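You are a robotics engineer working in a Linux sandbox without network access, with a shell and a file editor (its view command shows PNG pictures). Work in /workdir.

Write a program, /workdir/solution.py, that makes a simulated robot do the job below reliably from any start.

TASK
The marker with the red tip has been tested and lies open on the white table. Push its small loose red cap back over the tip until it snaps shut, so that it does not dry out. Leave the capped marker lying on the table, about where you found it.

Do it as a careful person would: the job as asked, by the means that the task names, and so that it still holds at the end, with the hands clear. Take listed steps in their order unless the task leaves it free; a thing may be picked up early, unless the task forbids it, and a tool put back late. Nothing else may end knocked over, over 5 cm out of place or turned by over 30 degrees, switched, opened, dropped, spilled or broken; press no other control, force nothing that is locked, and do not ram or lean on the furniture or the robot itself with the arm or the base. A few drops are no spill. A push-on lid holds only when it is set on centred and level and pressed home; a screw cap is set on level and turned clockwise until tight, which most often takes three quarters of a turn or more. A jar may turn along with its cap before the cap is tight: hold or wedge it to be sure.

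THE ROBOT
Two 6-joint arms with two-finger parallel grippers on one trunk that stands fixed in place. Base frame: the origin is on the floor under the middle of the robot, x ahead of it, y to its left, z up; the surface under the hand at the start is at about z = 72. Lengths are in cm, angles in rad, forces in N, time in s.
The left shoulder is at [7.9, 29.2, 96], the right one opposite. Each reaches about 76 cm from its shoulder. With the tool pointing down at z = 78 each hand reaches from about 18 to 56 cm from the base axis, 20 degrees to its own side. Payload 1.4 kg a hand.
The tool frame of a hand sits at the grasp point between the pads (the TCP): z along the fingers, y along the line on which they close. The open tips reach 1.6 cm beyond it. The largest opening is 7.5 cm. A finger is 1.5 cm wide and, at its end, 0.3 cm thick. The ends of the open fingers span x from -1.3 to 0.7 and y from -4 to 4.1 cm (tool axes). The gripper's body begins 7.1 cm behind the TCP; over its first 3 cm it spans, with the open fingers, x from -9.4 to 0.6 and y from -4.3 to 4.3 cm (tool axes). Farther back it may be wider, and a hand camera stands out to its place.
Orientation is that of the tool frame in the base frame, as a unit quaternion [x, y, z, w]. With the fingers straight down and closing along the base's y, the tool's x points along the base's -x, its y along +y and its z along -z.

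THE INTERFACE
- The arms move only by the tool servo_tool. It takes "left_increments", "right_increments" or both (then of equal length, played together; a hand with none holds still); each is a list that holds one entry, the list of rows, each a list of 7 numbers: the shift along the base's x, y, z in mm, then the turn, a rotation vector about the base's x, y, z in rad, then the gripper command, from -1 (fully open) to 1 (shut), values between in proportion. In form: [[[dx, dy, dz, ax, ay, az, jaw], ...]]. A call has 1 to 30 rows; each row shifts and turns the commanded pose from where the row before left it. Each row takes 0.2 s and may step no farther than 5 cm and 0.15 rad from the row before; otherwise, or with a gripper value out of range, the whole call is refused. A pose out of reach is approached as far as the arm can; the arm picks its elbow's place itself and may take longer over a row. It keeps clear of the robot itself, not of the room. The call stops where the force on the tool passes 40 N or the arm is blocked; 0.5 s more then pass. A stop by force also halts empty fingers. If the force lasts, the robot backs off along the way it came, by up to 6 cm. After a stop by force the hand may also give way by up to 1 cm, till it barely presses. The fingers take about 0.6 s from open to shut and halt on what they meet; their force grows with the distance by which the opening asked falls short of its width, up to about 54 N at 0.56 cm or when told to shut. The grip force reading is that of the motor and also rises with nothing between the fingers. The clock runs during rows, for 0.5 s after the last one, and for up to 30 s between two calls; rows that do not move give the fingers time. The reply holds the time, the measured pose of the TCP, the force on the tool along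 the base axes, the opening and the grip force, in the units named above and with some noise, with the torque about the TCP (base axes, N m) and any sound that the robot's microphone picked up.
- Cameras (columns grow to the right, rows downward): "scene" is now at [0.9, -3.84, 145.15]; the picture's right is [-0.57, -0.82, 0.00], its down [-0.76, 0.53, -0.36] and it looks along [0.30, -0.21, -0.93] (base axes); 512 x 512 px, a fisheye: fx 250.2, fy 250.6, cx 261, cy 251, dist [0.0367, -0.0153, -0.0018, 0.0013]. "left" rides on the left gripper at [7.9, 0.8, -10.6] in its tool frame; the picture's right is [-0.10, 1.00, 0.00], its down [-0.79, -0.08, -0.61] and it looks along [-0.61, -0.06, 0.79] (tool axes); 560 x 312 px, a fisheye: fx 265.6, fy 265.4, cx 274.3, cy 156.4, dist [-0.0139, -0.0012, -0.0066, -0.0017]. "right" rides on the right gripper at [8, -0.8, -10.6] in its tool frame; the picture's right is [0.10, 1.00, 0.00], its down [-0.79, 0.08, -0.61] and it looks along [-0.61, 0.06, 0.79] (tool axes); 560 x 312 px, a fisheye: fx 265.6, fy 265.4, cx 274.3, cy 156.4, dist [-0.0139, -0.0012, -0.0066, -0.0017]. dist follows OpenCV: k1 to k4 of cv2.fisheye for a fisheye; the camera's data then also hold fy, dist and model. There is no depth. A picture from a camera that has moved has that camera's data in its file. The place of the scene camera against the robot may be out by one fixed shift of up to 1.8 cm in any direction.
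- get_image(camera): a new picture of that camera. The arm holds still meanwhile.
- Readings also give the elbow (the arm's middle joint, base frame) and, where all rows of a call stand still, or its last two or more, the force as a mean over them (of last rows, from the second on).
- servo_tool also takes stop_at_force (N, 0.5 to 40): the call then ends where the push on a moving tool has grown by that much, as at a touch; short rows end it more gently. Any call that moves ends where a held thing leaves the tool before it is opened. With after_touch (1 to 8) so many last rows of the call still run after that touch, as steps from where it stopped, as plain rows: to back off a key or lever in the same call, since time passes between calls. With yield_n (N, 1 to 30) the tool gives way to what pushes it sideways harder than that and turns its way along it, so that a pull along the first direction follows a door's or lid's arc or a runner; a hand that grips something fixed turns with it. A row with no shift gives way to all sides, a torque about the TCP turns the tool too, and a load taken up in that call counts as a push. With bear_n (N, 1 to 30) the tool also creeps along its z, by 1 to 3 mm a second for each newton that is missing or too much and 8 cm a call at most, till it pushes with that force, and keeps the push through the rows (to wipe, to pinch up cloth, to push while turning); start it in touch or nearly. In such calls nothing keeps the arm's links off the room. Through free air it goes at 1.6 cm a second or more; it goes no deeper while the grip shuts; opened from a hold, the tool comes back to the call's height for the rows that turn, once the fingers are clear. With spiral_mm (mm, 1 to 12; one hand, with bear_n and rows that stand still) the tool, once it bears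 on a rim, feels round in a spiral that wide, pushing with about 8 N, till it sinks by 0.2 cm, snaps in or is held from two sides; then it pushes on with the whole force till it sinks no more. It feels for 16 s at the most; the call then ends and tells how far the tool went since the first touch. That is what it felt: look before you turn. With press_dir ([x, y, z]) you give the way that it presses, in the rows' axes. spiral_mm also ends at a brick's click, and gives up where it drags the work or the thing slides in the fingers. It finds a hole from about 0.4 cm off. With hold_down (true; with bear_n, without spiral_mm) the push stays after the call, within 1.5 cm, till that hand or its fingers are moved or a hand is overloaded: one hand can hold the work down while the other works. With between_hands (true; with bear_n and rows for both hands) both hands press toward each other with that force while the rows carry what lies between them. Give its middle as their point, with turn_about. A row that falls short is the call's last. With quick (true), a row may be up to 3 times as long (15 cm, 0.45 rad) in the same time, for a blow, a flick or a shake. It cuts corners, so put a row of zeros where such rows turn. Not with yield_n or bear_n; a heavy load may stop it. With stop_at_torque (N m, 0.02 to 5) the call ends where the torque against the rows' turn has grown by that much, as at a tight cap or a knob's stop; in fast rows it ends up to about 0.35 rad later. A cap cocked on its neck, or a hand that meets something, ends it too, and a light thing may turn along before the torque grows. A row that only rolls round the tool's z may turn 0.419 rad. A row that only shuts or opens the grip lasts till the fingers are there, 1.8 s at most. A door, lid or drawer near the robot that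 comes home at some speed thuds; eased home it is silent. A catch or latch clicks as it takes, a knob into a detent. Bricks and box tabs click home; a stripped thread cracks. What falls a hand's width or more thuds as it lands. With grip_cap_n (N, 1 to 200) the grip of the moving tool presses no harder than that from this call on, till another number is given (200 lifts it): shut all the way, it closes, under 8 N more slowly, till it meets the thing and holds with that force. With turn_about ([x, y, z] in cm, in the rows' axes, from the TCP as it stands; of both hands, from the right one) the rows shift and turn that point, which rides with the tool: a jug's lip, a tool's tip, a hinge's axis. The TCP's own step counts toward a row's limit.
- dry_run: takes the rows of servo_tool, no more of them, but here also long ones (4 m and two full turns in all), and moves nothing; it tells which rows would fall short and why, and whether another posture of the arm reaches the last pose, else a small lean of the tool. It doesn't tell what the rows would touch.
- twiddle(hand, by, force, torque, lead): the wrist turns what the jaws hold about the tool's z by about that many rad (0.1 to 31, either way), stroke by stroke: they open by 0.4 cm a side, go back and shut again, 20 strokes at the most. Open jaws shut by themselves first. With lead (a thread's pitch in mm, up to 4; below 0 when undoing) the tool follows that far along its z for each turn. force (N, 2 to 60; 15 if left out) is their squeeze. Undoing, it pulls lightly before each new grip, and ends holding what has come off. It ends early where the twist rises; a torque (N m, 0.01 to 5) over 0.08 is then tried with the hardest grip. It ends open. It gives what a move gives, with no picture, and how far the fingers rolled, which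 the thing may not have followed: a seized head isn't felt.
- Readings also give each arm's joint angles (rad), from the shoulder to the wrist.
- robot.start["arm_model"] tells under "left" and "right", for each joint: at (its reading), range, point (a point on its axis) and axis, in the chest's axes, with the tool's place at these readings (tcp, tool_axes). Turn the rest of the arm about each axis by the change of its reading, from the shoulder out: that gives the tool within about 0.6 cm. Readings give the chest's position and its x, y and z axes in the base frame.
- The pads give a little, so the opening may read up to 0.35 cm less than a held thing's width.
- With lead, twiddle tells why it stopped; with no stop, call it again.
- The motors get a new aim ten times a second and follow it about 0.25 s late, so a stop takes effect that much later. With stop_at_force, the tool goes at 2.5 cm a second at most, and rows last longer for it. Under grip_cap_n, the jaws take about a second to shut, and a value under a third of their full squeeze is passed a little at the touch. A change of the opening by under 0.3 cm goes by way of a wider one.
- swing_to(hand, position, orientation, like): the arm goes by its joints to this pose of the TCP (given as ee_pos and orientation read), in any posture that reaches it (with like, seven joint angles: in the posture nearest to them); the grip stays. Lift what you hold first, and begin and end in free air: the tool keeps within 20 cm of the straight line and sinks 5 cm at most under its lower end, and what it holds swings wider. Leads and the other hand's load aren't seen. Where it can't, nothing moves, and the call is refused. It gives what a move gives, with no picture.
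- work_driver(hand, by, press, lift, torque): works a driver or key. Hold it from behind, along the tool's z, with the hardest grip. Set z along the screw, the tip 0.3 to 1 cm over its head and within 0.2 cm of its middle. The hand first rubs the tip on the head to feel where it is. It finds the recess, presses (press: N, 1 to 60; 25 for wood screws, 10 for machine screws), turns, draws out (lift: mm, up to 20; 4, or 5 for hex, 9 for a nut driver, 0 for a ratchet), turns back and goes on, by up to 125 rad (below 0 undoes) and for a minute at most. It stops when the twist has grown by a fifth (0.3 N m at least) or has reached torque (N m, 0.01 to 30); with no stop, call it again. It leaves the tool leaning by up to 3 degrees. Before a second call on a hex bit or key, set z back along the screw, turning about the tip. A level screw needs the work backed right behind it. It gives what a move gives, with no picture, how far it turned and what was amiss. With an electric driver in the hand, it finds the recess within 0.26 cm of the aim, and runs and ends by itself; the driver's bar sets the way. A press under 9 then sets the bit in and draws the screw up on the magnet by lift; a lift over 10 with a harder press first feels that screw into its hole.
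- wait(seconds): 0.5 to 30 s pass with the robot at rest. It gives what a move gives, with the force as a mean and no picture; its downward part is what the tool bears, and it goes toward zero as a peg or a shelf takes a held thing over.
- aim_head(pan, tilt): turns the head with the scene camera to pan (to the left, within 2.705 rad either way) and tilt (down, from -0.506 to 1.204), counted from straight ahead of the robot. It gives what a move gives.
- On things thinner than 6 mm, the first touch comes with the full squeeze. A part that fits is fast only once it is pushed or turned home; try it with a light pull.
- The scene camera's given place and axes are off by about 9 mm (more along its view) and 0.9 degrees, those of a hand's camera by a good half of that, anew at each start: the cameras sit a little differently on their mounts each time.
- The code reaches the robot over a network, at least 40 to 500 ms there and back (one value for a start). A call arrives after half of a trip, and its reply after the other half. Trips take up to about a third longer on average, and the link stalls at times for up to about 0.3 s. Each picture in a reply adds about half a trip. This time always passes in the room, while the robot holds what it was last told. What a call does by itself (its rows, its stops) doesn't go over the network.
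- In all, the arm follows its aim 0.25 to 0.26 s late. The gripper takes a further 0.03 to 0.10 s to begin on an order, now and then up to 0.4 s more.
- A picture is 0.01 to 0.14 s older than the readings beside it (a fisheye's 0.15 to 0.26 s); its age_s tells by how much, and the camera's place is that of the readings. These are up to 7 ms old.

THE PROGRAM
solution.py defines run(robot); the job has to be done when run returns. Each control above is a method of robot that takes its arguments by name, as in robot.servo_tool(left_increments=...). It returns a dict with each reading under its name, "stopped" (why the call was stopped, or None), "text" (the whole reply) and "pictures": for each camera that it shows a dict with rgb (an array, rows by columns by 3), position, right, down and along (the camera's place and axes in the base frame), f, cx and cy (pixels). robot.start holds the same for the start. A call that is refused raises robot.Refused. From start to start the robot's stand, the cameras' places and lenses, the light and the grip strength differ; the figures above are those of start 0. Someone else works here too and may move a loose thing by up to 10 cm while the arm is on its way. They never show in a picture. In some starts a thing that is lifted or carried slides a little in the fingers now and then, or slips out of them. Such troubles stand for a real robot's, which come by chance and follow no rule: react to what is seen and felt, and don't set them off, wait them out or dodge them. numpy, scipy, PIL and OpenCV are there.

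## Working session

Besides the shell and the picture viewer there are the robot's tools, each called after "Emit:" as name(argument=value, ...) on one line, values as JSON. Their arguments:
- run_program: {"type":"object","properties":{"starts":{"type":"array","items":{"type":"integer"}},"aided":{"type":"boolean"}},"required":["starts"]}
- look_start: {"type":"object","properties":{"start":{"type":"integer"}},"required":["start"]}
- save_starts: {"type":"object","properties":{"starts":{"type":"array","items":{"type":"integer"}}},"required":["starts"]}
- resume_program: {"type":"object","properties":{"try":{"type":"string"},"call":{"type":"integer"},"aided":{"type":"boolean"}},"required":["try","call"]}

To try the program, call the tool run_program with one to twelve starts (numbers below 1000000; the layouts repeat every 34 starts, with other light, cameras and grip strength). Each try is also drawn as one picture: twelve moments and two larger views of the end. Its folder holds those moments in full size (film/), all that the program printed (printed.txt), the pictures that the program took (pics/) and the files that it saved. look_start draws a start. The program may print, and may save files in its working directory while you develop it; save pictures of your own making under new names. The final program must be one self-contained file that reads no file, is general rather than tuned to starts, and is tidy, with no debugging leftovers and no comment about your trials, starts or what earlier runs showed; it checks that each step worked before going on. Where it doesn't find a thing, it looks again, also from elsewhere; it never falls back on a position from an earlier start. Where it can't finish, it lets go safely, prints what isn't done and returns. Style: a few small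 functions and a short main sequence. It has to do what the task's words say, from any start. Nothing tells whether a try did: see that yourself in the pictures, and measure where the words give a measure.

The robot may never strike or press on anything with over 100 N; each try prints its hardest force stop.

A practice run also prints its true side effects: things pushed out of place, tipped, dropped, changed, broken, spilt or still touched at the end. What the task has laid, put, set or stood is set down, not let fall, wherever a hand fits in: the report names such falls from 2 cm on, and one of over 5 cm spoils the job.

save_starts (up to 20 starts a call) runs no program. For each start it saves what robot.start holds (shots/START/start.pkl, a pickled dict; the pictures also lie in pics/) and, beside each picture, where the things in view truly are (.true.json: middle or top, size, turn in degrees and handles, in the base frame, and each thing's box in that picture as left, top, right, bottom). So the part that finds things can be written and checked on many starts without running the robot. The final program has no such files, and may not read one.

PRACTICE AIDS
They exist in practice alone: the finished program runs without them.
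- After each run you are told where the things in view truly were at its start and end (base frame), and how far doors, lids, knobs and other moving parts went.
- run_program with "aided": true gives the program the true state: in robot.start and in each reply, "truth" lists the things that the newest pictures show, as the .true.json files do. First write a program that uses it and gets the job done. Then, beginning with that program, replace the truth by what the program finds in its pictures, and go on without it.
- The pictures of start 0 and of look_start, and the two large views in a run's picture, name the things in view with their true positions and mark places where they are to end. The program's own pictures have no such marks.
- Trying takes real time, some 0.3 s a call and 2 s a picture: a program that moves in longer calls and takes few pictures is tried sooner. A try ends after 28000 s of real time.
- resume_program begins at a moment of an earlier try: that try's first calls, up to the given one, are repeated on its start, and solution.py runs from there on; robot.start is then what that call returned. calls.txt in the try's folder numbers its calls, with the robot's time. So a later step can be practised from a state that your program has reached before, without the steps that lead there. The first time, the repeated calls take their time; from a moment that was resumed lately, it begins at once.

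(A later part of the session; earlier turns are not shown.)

View /workdir/runs/034_start64309/film.png

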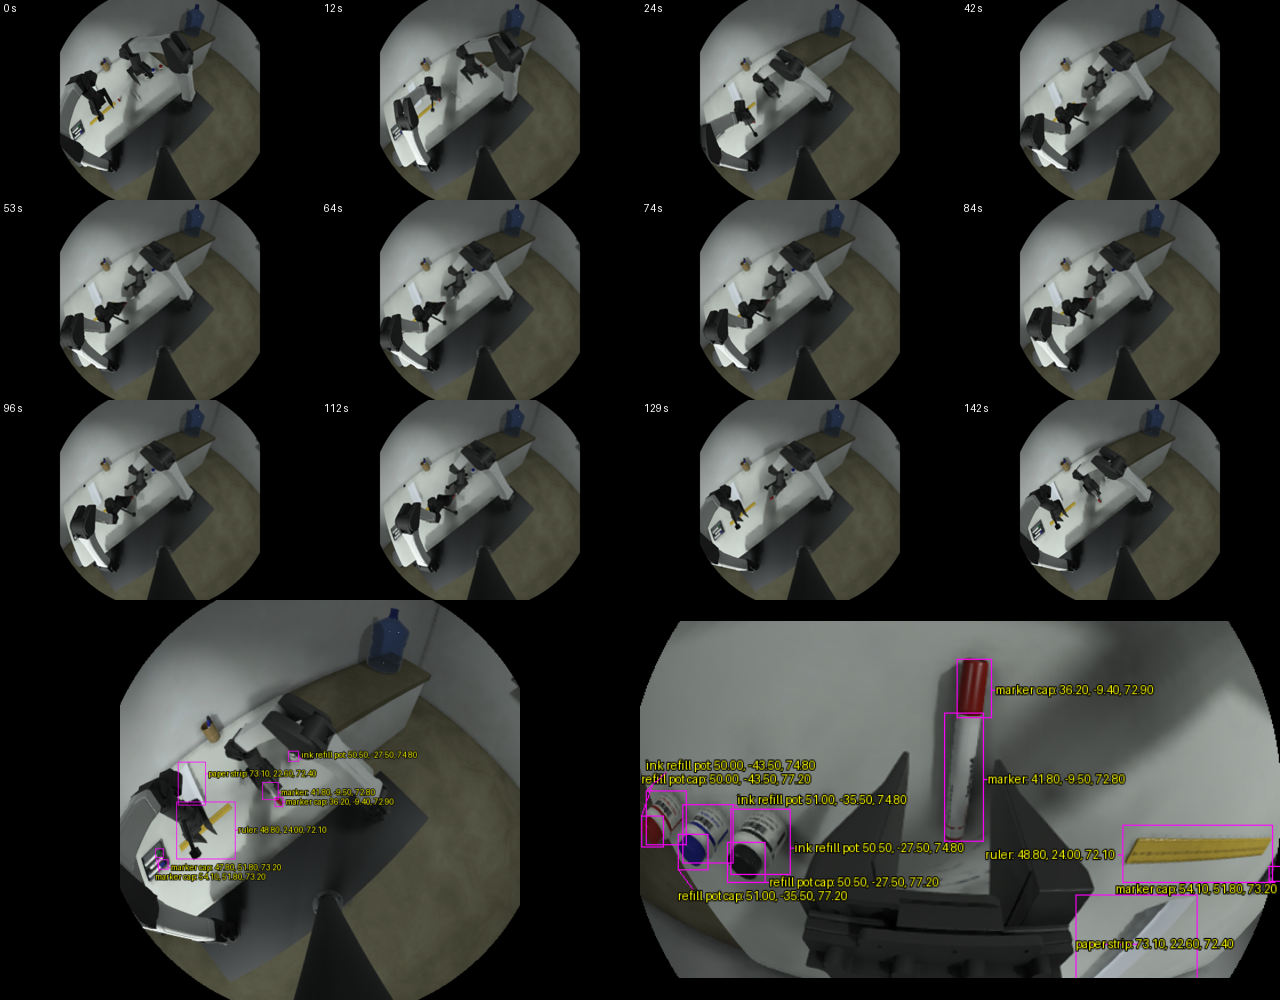

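Emit:
run_program(starts=[777001,812345,903210,150077,263918,345672,498123,555557,620904,734811,88013,999998])

```text
start 777001: the program ran to its end; ended at 123 s after 110 calls; force stops 0; side effects: none; picture: runs/035_start777001/film.png
truly, at the start (base frame, cm): marker middle [41.4, -10.0, 72.8], turned -90.0 degrees; refill pot cap middle [50.5, -27.5, 77.2], turned -2.0 degrees; marker cap middle [48.0, 4.0, 73.7], turned -90.0 degrees; ink refill pot middle [50.5, -27.5, 74.8], turned -2.0 degrees; refill pot cap middle [51.0, -35.5, 77.2], turned -16.0 degrees; ink refill pot middle [51.0, -35.5, 74.8], turned -16.0 degrees; ruler middle [48.8, 24.0, 72.1], turned -88.0 degrees; refill pot cap middle [50.0, -43.5, 77.2], turned -32.0 degrees; ink refill pot middle [50.0, -43.5, 74.8], turned -32.0 degrees
truly, at the end (base frame, cm): marker middle [41.4, -9.4, 72.8], turned -89.0 degrees; marker cap middle [35.9, -9.6, 72.9], turned 91.0 degrees; refill pot cap middle [50.5, -27.5, 77.2], turned -2.0 degrees; ink refill pot middle [50.5, -27.5, 74.8], turned -2.0 degrees; ruler middle [48.8, 24.0, 72.1], turned -88.0 degrees; refill pot cap middle [51.0, -35.5, 77.2], turned -16.0 degrees; ink refill pot middle [51.0, -35.5, 74.8], turned -16.0 degrees; refill pot cap middle [50.0, -43.5, 77.2], turned -32.0 degrees; ink refill pot middle [50.0, -43.5, 74.8], turned -32.0 degrees; marker cap middle [47.8, 51.8, 73.2], turned 178.0 degrees; paper strip middle [73.1, 22.6, 72.4], its own corners [[58.2, 27.2, 72.0], [58.3, 17.9, 73.8], [88.0, 18.2, 73.3], [87.9, 27.6, 72.0]], 100% lying open
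The marker is capped and lies where it was found.

start 812345: the program ran to its end; ended at 119 s after 108 calls; force stops 0; side effects: none; picture: runs/035_start812345/film.png
truly, at the start (base frame, cm): marker middle [36.4, -10.0, 72.8], turned -90.0 degrees; marker cap middle [43.0, 4.0, 73.7], turned -90.0 degrees; ruler middle [43.8, 24.0, 72.1], turned -88.0 degrees; refill pot cap middle [45.5, -27.5, 77.2], turned -2.0 degrees; ink refill pot middle [45.5, -27.5, 74.8], turned -2.0 degrees; refill pot cap middle [46.0, -35.5, 77.2], turned -16.0 degrees; ink refill pot middle [46.0, -35.5, 74.8], turned -16.0 degrees; refill pot cap middle [45.0, -43.5, 77.2], turned -32.0 degrees; ink refill pot middle [45.0, -43.5, 74.8], turned -32.0 degrees
truly, at the end (base frame, cm): marker middle [36.4, -9.4, 72.8], turned -90.0 degrees; marker cap middle [30.8, -9.4, 72.9], turned 89.0 degrees; refill pot cap middle [45.5, -27.5, 77.2], turned -2.0 degrees; ink refill pot middle [45.5, -27.5, 74.8], turned -2.0 degrees; ruler middle [43.8, 24.0, 72.1], turned -88.0 degrees; refill pot cap middle [46.0, -35.5, 77.2], turned -16.0 degrees; ink refill pot middle [46.0, -35.5, 74.8], turned -16.0 degrees; refill pot cap middle [45.0, -43.5, 77.2], turned -32.0 degrees; ink refill pot middle [45.0, -43.5, 74.8], turned -32.0 degrees; paper strip middle [68.1, 22.6, 72.4], its own corners [[53.2, 27.2, 72.0], [53.3, 17.9, 73.8], [83.0, 18.2, 73.3], [82.9, 27.6, 72.0]], 100% lying open; marker cap middle [42.8, 51.8, 73.2], turned 178.0 degrees; marker cap middle [49.1, 51.8, 73.2], turned 2.0 degrees; marker middle [45.8, 56.7, 73.1], turned -2.0 degrees
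The marker is capped and lies where it was found.

start 903210: the program ran to its end; ended at 147 s after 110 calls; force stops 0; side effects: none; picture: runs/035_start903210/film.png
truly, at the start (base frame, cm): marker middle [31.4, -10.0, 72.8], turned -90.0 degrees; refill pot cap middle [40.5, -27.5, 77.2], turned -2.0 degrees; marker cap middle [38.0, 4.0, 73.7], turned -90.0 degrees; ink refill pot middle [40.5, -27.5, 74.8], turned -2.0 degrees; refill pot cap middle [41.0, -35.5, 77.2], turned -16.0 degrees; ruler middle [38.8, 24.0, 72.1], turned -88.0 degrees; ink refill pot middle [41.0, -35.5, 74.8], turned -16.0 degrees; refill pot cap middle [40.0, -43.5, 77.2], turned -32.0 degrees; ink refill pot middle [40.0, -43.5, 74.8], turned -32.0 degrees; paper strip middle [63.1, 22.6, 72.4], its own corners [[48.2, 27.2, 72.0], [48.3, 17.9, 73.8], [78.0, 18.2, 73.3], [77.9, 27.6, 72.0]], 100% lying open
truly, at the end (base frame, cm): marker middle [31.2, -10.3, 72.8], turned -90.0 degrees; marker cap middle [25.7, -10.3, 72.9], turned 90.0 degrees; ruler middle [38.8, 24.0, 72.1], turned -88.0 degrees; refill pot cap middle [40.5, -27.5, 77.2], turned -2.0 degrees; ink refill pot middle [40.5, -27.5, 74.8], turned -2.0 degrees; refill pot cap middle [41.0, -35.5, 77.2], turned -16.0 degrees; ink refill pot middle [41.0, -35.5, 74.8], turned -16.0 degrees; refill pot cap middle [40.0, -43.5, 77.2], turned -32.0 degrees; ink refill pot middle [40.0, -43.5, 74.8], turned -32.0 degrees; paper strip middle [63.1, 22.6, 72.4], its own corners [[48.2, 27.2, 72.0], [48.3, 17.9, 73.8], [78.0, 18.2, 73.3], [77.9, 27.6, 72.0]], 100% lying open; marker cap middle [37.8, 51.8, 73.2], turned 178.0 degrees; marker cap middle [44.1, 51.8, 73.2], turned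 2.0 degrees; marker middle [40.8, 56.7, 73.1], turned -2.0 degrees
The marker is capped and lies where it was found.

start 150077: the program ran to its end; ended at 128 s after 110 calls; force stops 0; side effects: none; picture: runs/035_start150077/film.png
truly, at the start (base frame, cm): marker middle [36.4, -10.0, 72.8], turned -90.0 degrees; refill pot cap middle [45.5, -27.5, 77.2], turned -2.0 degrees; ink refill pot middle [45.5, -27.5, 74.8], turned -2.0 degrees; refill pot cap middle [46.0, -35.5, 77.2], turned -16.0 degrees; marker cap middle [43.0, 4.0, 73.7], turned -90.0 degrees; ink refill pot middle [46.0, -35.5, 74.8], turned -16.0 degrees; refill pot cap middle [45.0, -43.5, 77.2], turned -32.0 degrees; ink refill pot middle [45.0, -43.5, 74.8], turned -32.0 degrees; ruler middle [43.8, 24.0, 72.1], turned -88.0 degrees
truly, at the end (base frame, cm): marker middle [36.3, -10.3, 72.8], turned -91.0 degrees; marker cap middle [30.8, -10.2, 72.9], turned 88.0 degrees; refill pot cap middle [45.5, -27.5, 77.2], turned -2.0 degrees; ink refill pot middle [45.5, -27.5, 74.8], turned -2.0 degrees; ruler middle [43.8, 24.0, 72.1], turned -88.0 degrees; refill pot cap middle [46.0, -35.5, 77.2], turned -16.0 degrees; ink refill pot middle [46.0, -35.5, 74.8], turned -16.0 degrees; refill pot cap middle [45.0, -43.5, 77.2], turned -32.0 degrees; ink refill pot middle [45.0, -43.5, 74.8], turned -32.0 degrees; paper strip middle [68.1, 22.6, 72.4], its own corners [[53.2, 27.2, 72.0], [53.3, 17.9, 73.8], [83.0, 18.2, 73.3], [82.9, 27.6, 72.0]], 100% lying open; marker cap middle [42.8, 51.8, 73.2], turned 178.0 degrees; marker cap middle [49.1, 51.8, 73.2], turned 2.0 degrees; marker middle [45.8, 56.7, 73.1], turned -2.0 degrees
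The marker is capped and lies where it was found.

start 263918: the program ran to its end; ended at 131 s after 109 calls; force stops 0; side effects: none; picture: runs/035_start263918/film.png
truly, at the start (base frame, cm): marker middle [36.4, -15.0, 72.8], turned -90.0 degrees; marker cap middle [43.0, -1.0, 73.7], turned -90.0 degrees; ruler middle [43.8, 19.0, 72.1], turned -88.0 degrees; refill pot cap middle [45.5, -32.5, 77.2], turned -2.0 degrees; ink refill pot middle [45.5, -32.5, 74.8], turned -2.0 degrees; refill pot cap middle [46.0, -40.5, 77.2], turned -16.0 degrees; ink refill pot middle [46.0, -40.5, 74.8], turned -16.0 degrees; refill pot cap middle [45.0, -48.5, 77.2], turned -32.0 degrees; ink refill pot middle [45.0, -48.5, 74.8], turned -32.0 degrees
truly, at the end (base frame, cm): marker middle [36.4, -16.2, 72.8], turned -91.0 degrees; marker cap middle [30.9, -16.2, 72.9], turned 89.0 degrees; refill pot cap middle [45.5, -32.5, 77.2], turned -2.0 degrees; ink refill pot middle [45.5, -32.5, 74.8], turned -2.0 degrees; ruler middle [43.8, 19.0, 72.1], turned -88.0 degrees; refill pot cap middle [46.0, -40.5, 77.2], turned -16.0 degrees; ink refill pot middle [46.0, -40.5, 74.8], turned -16.0 degrees; refill pot cap middle [45.0, -48.5, 77.2], turned -32.0 degrees; ink refill pot middle [45.0, -48.5, 74.8], turned -32.0 degrees; marker cap middle [42.8, 46.8, 73.2], turned 178.0 degrees; marker cap middle [49.1, 46.8, 73.2], turned 2.0 degrees; paper strip middle [68.1, 17.6, 72.4], its own corners [[53.2, 22.2, 72.0], [53.3, 12.9, 73.8], [83.0, 13.2, 73.3], [82.9, 22.6, 72.0]], 100% lying open; marker middle [45.8, 51.7, 73.1], turned -2.0 degrees; marker middle [42.8, 52.3, 73.1], turned 178.0 degrees; tray of untested markers middle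 [47.5, 52.0, 72.7], turned -90.0 degrees; marker middle [49.1, 52.3, 73.1], turned 2.0 degrees
The marker is capped and lies where it was found.

start 345672: the program ran to its end; ended at 105 s after 97 calls; force stops 0; side effects: none; picture: runs/035_start345672/film.png
truly, at the start (base frame, cm): marker middle [36.4, -10.0, 72.8], turned -90.0 degrees; marker cap middle [43.0, 4.0, 73.7], turned -90.0 degrees; ruler middle [43.8, 24.0, 72.1], turned -88.0 degrees; refill pot cap middle [45.5, -27.5, 77.2], turned -2.0 degrees; ink refill pot middle [45.5, -27.5, 74.8], turned -2.0 degrees; refill pot cap middle [46.0, -35.5, 77.2], turned -16.0 degrees; paper strip middle [68.1, 22.6, 72.4], its own corners [[53.2, 27.2, 72.0], [53.3, 17.9, 73.8], [83.0, 18.2, 73.3], [82.9, 27.6, 72.0]], 100% lying open; ink refill pot middle [46.0, -35.5, 74.8], turned -16.0 degrees; refill pot cap middle [45.0, -43.5, 77.2], turned -32.0 degrees; ink refill pot middle [45.0, -43.5, 74.8], turned -32.0 degrees; marker cap middle [42.8, 51.8, 73.2], turned 178.0 degrees; marker cap middle [49.1, 51.8, 73.2], turned 2.0 degrees
truly, at the end (base frame, cm): marker middle [36.3, -10.3, 72.8], turned -91.0 degrees; marker cap middle [30.8, -10.3, 72.9], turned 89.0 degrees; refill pot cap middle [45.5, -27.5, 77.2], turned -2.0 degrees; ink refill pot middle [45.5, -27.5, 74.8], turned -2.0 degrees; ruler middle [43.8, 24.0, 72.1], turned -88.0 degrees; refill pot cap middle [46.0, -35.5, 77.2], turned -16.0 degrees; ink refill pot middle [46.0, -35.5, 74.8], turned -16.0 degrees; refill pot cap middle [45.0, -43.5, 77.2], turned -32.0 degrees; ink refill pot middle [45.0, -43.5, 74.8], turned -32.0 degrees; paper strip middle [68.1, 22.6, 72.4], its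 own corners [[53.2, 27.2, 72.0], [53.3, 17.9, 73.8], [83.0, 18.2, 73.3], [82.9, 27.6, 72.0]], 100% lying open; marker cap middle [42.8, 51.8, 73.2], turned 178.0 degrees; marker cap middle [49.1, 51.8, 73.2], turned 2.0 degrees; marker middle [45.8, 56.7, 73.1], turned -2.0 degrees
The marker is capped and lies where it was found.

start 498123: the program ran to its end; ended at 135 s after 117 calls; force stops 0; side effects: none; picture: runs/035_start498123/film.png
truly, at the start (base frame, cm): marker middle [41.4, -10.0, 72.8], turned -90.0 degrees; marker cap middle [48.0, 4.0, 73.7], turned -90.0 degrees; ruler middle [48.8, 24.0, 72.1], turned -88.0 degrees; refill pot cap middle [50.5, -27.5, 77.2], turned -2.0 degrees; ink refill pot middle [50.5, -27.5, 74.8], turned -2.0 degrees; refill pot cap middle [51.0, -35.5, 77.2], turned -16.0 degrees; ink refill pot middle [51.0, -35.5, 74.8], turned -16.0 degrees; refill pot cap middle [50.0, -43.5, 77.2], turned -32.0 degrees; ink refill pot middle [50.0, -43.5, 74.8], turned -32.0 degrees; paper strip middle [73.1, 22.6, 72.4], its own corners [[58.2, 27.2, 72.0], [58.3, 17.9, 73.8], [88.0, 18.2, 73.3], [87.9, 27.6, 72.0]], 100% lying open; marker cap middle [47.8, 51.8, 73.2], turned 178.0 degrees
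truly, at the end (base frame, cm): marker middle [41.5, -9.5, 72.8], turned -89.0 degrees; marker cap middle [35.9, -9.5, 72.9], turned 90.0 degrees; refill pot cap middle [50.5, -27.5, 77.2], turned -2.0 degrees; ink refill pot middle [50.5, -27.5, 74.8], turned -2.0 degrees; ruler middle [48.8, 24.0, 72.1], turned -88.0 degrees; refill pot cap middle [51.0, -35.5, 77.2], turned -16.0 degrees; ink refill pot middle [51.0, -35.5, 74.8], turned -16.0 degrees; refill pot cap middle [50.0, -43.5, 77.2], turned -32.0 degrees; ink refill pot middle [50.0, -43.5, 74.8], turned -32.0 degrees; marker cap middle [47.8, 51.8, 73.2], turned 178.0 degrees; paper strip middle [73.1, 22.6, 72.4], its own corners [[58.2, 27.2, 72.0], [58.3, 17.9, 73.8], [88.0, 18.2, 73.3], [87.9, 27.6, 72.0]], 100% lying open
The marker is capped and lies where it was found.

start 555557: the program ran to its end; ended at 118 s after 107 calls; force stops 0; side effects: none; picture: runs/035_start555557/film.png
truly, at the start (base frame, cm): marker middle [41.4, -10.0, 72.8], turned -90.0 degrees; marker cap middle [48.0, 4.0, 73.7], turned -90.0 degrees; ruler middle [48.8, 24.0, 72.1], turned -88.0 degrees; refill pot cap middle [50.5, -27.5, 77.2], turned -2.0 degrees; ink refill pot middle [50.5, -27.5, 74.8], turned -2.0 degrees; refill pot cap middle [51.0, -35.5, 77.2], turned -16.0 degrees; ink refill pot middle [51.0, -35.5, 74.8], turned -16.0 degrees; refill pot cap middle [50.0, -43.5, 77.2], turned -32.0 degrees; ink refill pot middle [50.0, -43.5, 74.8], turned -32.0 degrees; paper strip middle [73.1, 22.6, 72.4], its own corners [[58.2, 27.2, 72.0], [58.3, 17.9, 73.8], [88.0, 18.2, 73.3], [87.9, 27.6, 72.0]], 100% lying open; marker cap middle [47.8, 51.8, 73.2], turned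 178.0 degrees; marker cap middle [54.1, 51.8, 73.2], turned 2.0 degrees
truly, at the end (base frame, cm): marker middle [41.3, -11.0, 72.8], turned -90.0 degrees; marker cap middle [35.7, -10.9, 72.9], turned 89.0 degrees; refill pot cap middle [50.5, -27.5, 77.2], turned -2.0 degrees; ink refill pot middle [50.5, -27.5, 74.8], turned -2.0 degrees; ruler middle [48.8, 24.0, 72.1], turned -88.0 degrees; refill pot cap middle [51.0, -35.5, 77.2], turned -16.0 degrees; ink refill pot middle [51.0, -35.5, 74.8], turned -16.0 degrees; refill pot cap middle [50.0, -43.5, 77.2], turned -32.0 degrees; ink refill pot middle [50.0, -43.5, 74.8], turned -32.0 degrees; marker cap middle [47.8, 51.8, 73.2], turned 178.0 degrees; marker cap middle [54.1, 51.8, 73.2], turned 2.0 degrees; paper strip middle [73.1, 22.6, 72.4], its own corners [[58.2, 27.2, 72.0], [58.3, 17.9, 73.8], [88.0, 18.2, 73.3], [87.9, 27.6, 72.0]], 100% lying open
The marker is capped and lies where it was found.

start 620904: the program ran to its end; ended at 130 s after 109 calls; force stops 0; side effects: none; picture: runs/035_start620904/film.png
truly, at the start (base frame, cm): marker middle [41.4, -10.0, 72.8], turned -90.0 degrees; refill pot cap middle [50.5, -27.5, 77.2], turned -2.0 degrees; ink refill pot middle [50.5, -27.5, 74.8], turned -2.0 degrees; refill pot cap middle [51.0, -35.5, 77.2], turned -16.0 degrees; ink refill pot middle [51.0, -35.5, 74.8], turned -16.0 degrees; marker cap middle [48.0, 4.0, 73.7], turned -90.0 degrees; refill pot cap middle [50.0, -43.5, 77.2], turned -32.0 degrees; ruler middle [48.8, 24.0, 72.1], turned -88.0 degrees; ink refill pot middle [50.0, -43.5, 74.8], turned -32.0 degrees
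truly, at the end (base frame, cm): marker middle [41.3, -10.3, 72.8], turned -91.0 degrees; marker cap middle [35.8, -10.2, 72.9], turned 88.0 degrees; refill pot cap middle [50.5, -27.5, 77.2], turned -2.0 degrees; ink refill pot middle [50.5, -27.5, 74.8], turned -2.0 degrees; ruler middle [48.8, 24.0, 72.1], turned -88.0 degrees; refill pot cap middle [51.0, -35.5, 77.2], turned -16.0 degrees; ink refill pot middle [51.0, -35.5, 74.8], turned -16.0 degrees; refill pot cap middle [50.0, -43.5, 77.2], turned -32.0 degrees; ink refill pot middle [50.0, -43.5, 74.8], turned -32.0 degrees; marker cap middle [47.8, 51.8, 73.2], turned 178.0 degrees; paper strip middle [73.1, 22.6, 72.4], its own corners [[58.2, 27.2, 72.0], [58.3, 17.9, 73.8], [88.0, 18.2, 73.3], [87.9, 27.6, 72.0]], 100% lying open; marker cap middle [54.1, 51.8, 73.2], turned 2.0 degrees
The marker is capped and lies where it was found.

start 734811: the program ran to its end; ended at 130 s after 112 calls; force stops 0; side effects: none; picture: runs/035_start734811/film.png
truly, at the start (base frame, cm): marker middle [41.4, -10.0, 72.8], turned -90.0 degrees; refill pot cap middle [50.5, -27.5, 77.2], turned -2.0 degrees; ink refill pot middle [50.5, -27.5, 74.8], turned -2.0 degrees; refill pot cap middle [51.0, -35.5, 77.2], turned -16.0 degrees; ink refill pot middle [51.0, -35.5, 74.8], turned -16.0 degrees; marker cap middle [48.0, 4.0, 73.7], turned -90.0 degrees; refill pot cap middle [50.0, -43.5, 77.2], turned -32.0 degrees; ruler middle [48.8, 24.0, 72.1], turned -88.0 degrees; ink refill pot middle [50.0, -43.5, 74.8], turned -32.0 degrees
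truly, at the end (base frame, cm): marker middle [41.5, -9.5, 72.8], turned -90.0 degrees; marker cap middle [36.0, -9.5, 72.9], turned 90.0 degrees; refill pot cap middle [50.5, -27.5, 77.2], turned -2.0 degrees; ink refill pot middle [50.5, -27.5, 74.8], turned -2.0 degrees; ruler middle [48.8, 24.0, 72.1], turned -88.0 degrees; refill pot cap middle [51.0, -35.5, 77.2], turned -16.0 degrees; ink refill pot middle [51.0, -35.5, 74.8], turned -16.0 degrees; refill pot cap middle [50.0, -43.5, 77.2], turned -32.0 degrees; ink refill pot middle [50.0, -43.5, 74.8], turned -32.0 degrees; marker cap middle [47.8, 51.8, 73.2], turned 178.0 degrees; paper strip middle [73.1, 22.6, 72.4], its own corners [[58.2, 27.2, 72.0], [58.3, 17.9, 73.8], [88.0, 18.2, 73.3], [87.9, 27.6, 72.0]], 100% lying open; marker cap middle [54.1, 51.8, 73.2], turned 2.0 degrees
The marker is capped and lies where it was found.

start 88013: the program ran to its end; ended at 132 s after 122 calls; force stops 0; side effects: none; picture: runs/035_start88013/film.png
truly, at the start (base frame, cm): marker middle [36.4, -10.0, 72.8], turned -90.0 degrees; marker cap middle [43.0, 4.0, 73.7], turned -90.0 degrees; ruler middle [43.8, 24.0, 72.1], turned -88.0 degrees; refill pot cap middle [45.5, -27.5, 77.2], turned -2.0 degrees; ink refill pot middle [45.5, -27.5, 74.8], turned -2.0 degrees; refill pot cap middle [46.0, -35.5, 77.2], turned -16.0 degrees; ink refill pot middle [46.0, -35.5, 74.8], turned -16.0 degrees; refill pot cap middle [45.0, -43.5, 77.2], turned -32.0 degrees; ink refill pot middle [45.0, -43.5, 74.8], turned -32.0 degrees
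truly, at the end (base frame, cm): marker middle [36.3, -10.2, 72.8], turned -90.0 degrees; marker cap middle [30.8, -10.2, 72.9], turned 90.0 degrees; refill pot cap middle [45.5, -27.5, 77.2], turned -2.0 degrees; ink refill pot middle [45.5, -27.5, 74.8], turned -2.0 degrees; ruler middle [43.8, 24.0, 72.1], turned -88.0 degrees; refill pot cap middle [46.0, -35.5, 77.2], turned -16.0 degrees; ink refill pot middle [46.0, -35.5, 74.8], turned -16.0 degrees; refill pot cap middle [45.0, -43.5, 77.2], turned -32.0 degrees; ink refill pot middle [45.0, -43.5, 74.8], turned -32.0 degrees; paper strip middle [68.1, 22.6, 72.4], its own corners [[53.2, 27.2, 72.0], [53.3, 17.9, 73.8], [83.0, 18.2, 73.3], [82.9, 27.6, 72.0]], 100% lying open; marker cap middle [42.8, 51.8, 73.2], turned 178.0 degrees; marker cap middle [49.1, 51.8, 73.2], turned 2.0 degrees; marker middle [45.8, 56.7, 73.1], turned -2.0 degrees
The marker is capped and lies where it was found.

start 999998: the program ran to its end; ended at 130 s after 106 calls; force stops 0; side effects: none; picture: runs/035_start999998/film.png
truly, at the start (base frame, cm): marker middle [31.4, -10.0, 72.8], turned -90.0 degrees; refill pot cap middle [40.5, -27.5, 77.2], turned -2.0 degrees; marker cap middle [38.0, 4.0, 73.7], turned -90.0 degrees; ruler middle [38.8, 24.0, 72.1], turned -88.0 degrees; ink refill pot middle [40.5, -27.5, 74.8], turned -2.0 degrees; refill pot cap middle [41.0, -35.5, 77.2], turned -16.0 degrees; ink refill pot middle [41.0, -35.5, 74.8], turned -16.0 degrees; refill pot cap middle [40.0, -43.5, 77.2], turned -32.0 degrees; ink refill pot middle [40.0, -43.5, 74.8], turned -32.0 degrees; paper strip middle [63.1, 22.6, 72.4], its own corners [[48.2, 27.2, 72.0], [48.3,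 17.9, 73.8], [78.0, 18.2, 73.3], [77.9, 27.6, 72.0]], 100% lying open; marker cap middle [37.8, 51.8, 73.2], turned 178.0 degrees; marker cap middle [44.1, 51.8, 73.2], turned 2.0 degrees
truly, at the end (base frame, cm): marker middle [31.4, -11.0, 72.8], turned -91.0 degrees; marker cap middle [25.9, -10.9, 72.9], turned 88.0 degrees; ruler middle [38.8, 24.0, 72.1], turned -88.0 degrees; refill pot cap middle [40.5, -27.5, 77.2], turned -2.0 degrees; ink refill pot middle [40.5, -27.5, 74.8], turned -2.0 degrees; refill pot cap middle [41.0, -35.5, 77.2], turned -16.0 degrees; ink refill pot middle [41.0, -35.5, 74.8], turned -16.0 degrees; refill pot cap middle [40.0, -43.5, 77.2], turned -32.0 degrees; ink refill pot middle [40.0, -43.5, 74.8], turned -32.0 degrees; paper strip middle [63.1, 22.6, 72.4], its own corners [[48.2, 27.2, 72.0], [48.3, 17.9, 73.8], [78.0, 18.2, 73.3], [77.9, 27.6, 72.0]], 100% lying open; marker cap middle [37.8, 51.8, 73.2], turned 178.0 degrees; marker cap middle [44.1, 51.8, 73.2], turned 2.0 degrees; marker middle [40.8, 56.7, 73.1], turned -2.0 degrees
The marker is capped and lies where it was found.
```

```bash
cd /workdir; ls runs/035_start88013; cat runs/03[45]_start*/printed.txt | sort | uniq -c; head -5 runs/035_start88013/calls.txt | cut -c1-220; grep -il "thud" runs/03[45]_start*/*.txt; cmp solution.py clean_v4.py && echo same; python - <<'E'
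import ast
src=open('/workdir/solution.py').read()
t=ast.parse(src)
names={n.id for n in ast.walk(t) if isinstance(n,ast.Name) and isinstance(n.ctx,ast.Load)}|{n.attr for n in ast.walk(t) if isinstance(n,ast.Attribute)}
for n in ast.walk(t):
    if isinstance(n,(ast.FunctionDef,ast.ClassDef)) and n.name not in names: print('unused def',n.name)
    if isinstance(n,(ast.Import,ast.ImportFrom)):
        for a in n.names:
            if (a.asname or a.name) not in names: print('unused import',a.name)
for n in t.body:
    if isinstance(n,ast.Assign):
        for m in ast.walk(n.targets[0]):
            if isinstance(m,ast.Name) and m.id not in names: print('unused const',m.id)
for f in ast.walk(t):
    if isinstance(f,ast.FunctionDef):
        st={m.id for m in ast.walk(f) if isinstance(m,ast.Name) and isinstance(m.ctx,ast.Store)}
        ld={m.id for m in ast.walk(f) if isinstance(m,ast.Name) and isinstance(m.ctx,ast.Load)}
        if st-ld-{'_'}: print('unused local',f.name,st-ld)
E
grep -n "#" solution.py | cut -c1-130
```

```text
calls.txt
film
film.png
pics
printed.txt
solution.py
     24 The marker is capped and lies where it was found.
1 2.4 s servo_tool
2 4.4 s servo_tool
3 4.5 s get_image
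4 7.0 s servo_tool
5 7.1 s get_image
same
unused def run
unused def __init__
unused def __init__
19:FINGERTIPS = np.array([[0.6, -3.9, 1.6], [0.6, 3.9, 1.6]])  # of the open hand, in its tool frame
20:FINGER_OUTLINES = (  # in pixels from each tip, in the left camera; the right one sees them mirrored
27:EDGE_LOSS = 0.6  # pixels that a red patch loses to its bright surroundings
29:WIDE, NARROW = 7.5, 4.2  # openings of the fingers
30:HIGH, LOW = 7.0, 3.0  # how far short of a grasp the hand stops to look
37:TURNING_SPOT = np.array([39.0, 2.0, TABLE + 2.8])  # here the left wrist has room to stand a cap up
39:# The nib is raised to MEETING and points along LINE; ACROSS is level and NORMAL points upward.
43:NEAR, FAR = 1.8, 5.0  # gaps between cap and nib at which the cameras look
44:MOST_PUSH = 3.0  # how far the soft arms are sent beyond the place where the cap is home
46:Blob = namedtuple("Blob", "ray outline span")  # unit rays; span is the widest angle across it
47:Thing = namedtuple("Thing", "place axis")  # marker: nib, tail to nib; cap: middle, top to mouth
66:# ---------------------------------------------------------------- seeing
226:            score *= view.sample(view.redness, front[None])[0]  # a sliver of the tail is paler
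254:# ---------------------------------------------------------------- the robot
262:        self.held = {}  # hand: the thing in its tool frame
263:        self.found_at = {}  # hand: the pose in which it puts its thing back
264:        self.mismatch = np.zeros(3)  # what the cameras add to the offset that the readings give
309:        if abs(spin @ fingers) > 2:  # a long roll made while leaning would swing the wrist too wide
355:# ---------------------------------------------------------------- picking up and putting down
393:    if abs(cap.axis[2]) > 0.7:  # well within the pads: at their edge it would be squeezed out
433:    bot.held[hand].place[1] = bot.held[hand].axis[1] = 0  # the fingers have centred it
434:    if hand == "left" or hand not in bot.found_at:  # the marker goes back to its first place
520:# ---------------------------------------------------------------- capping
686:# ---------------------------------------------------------------- the job
```

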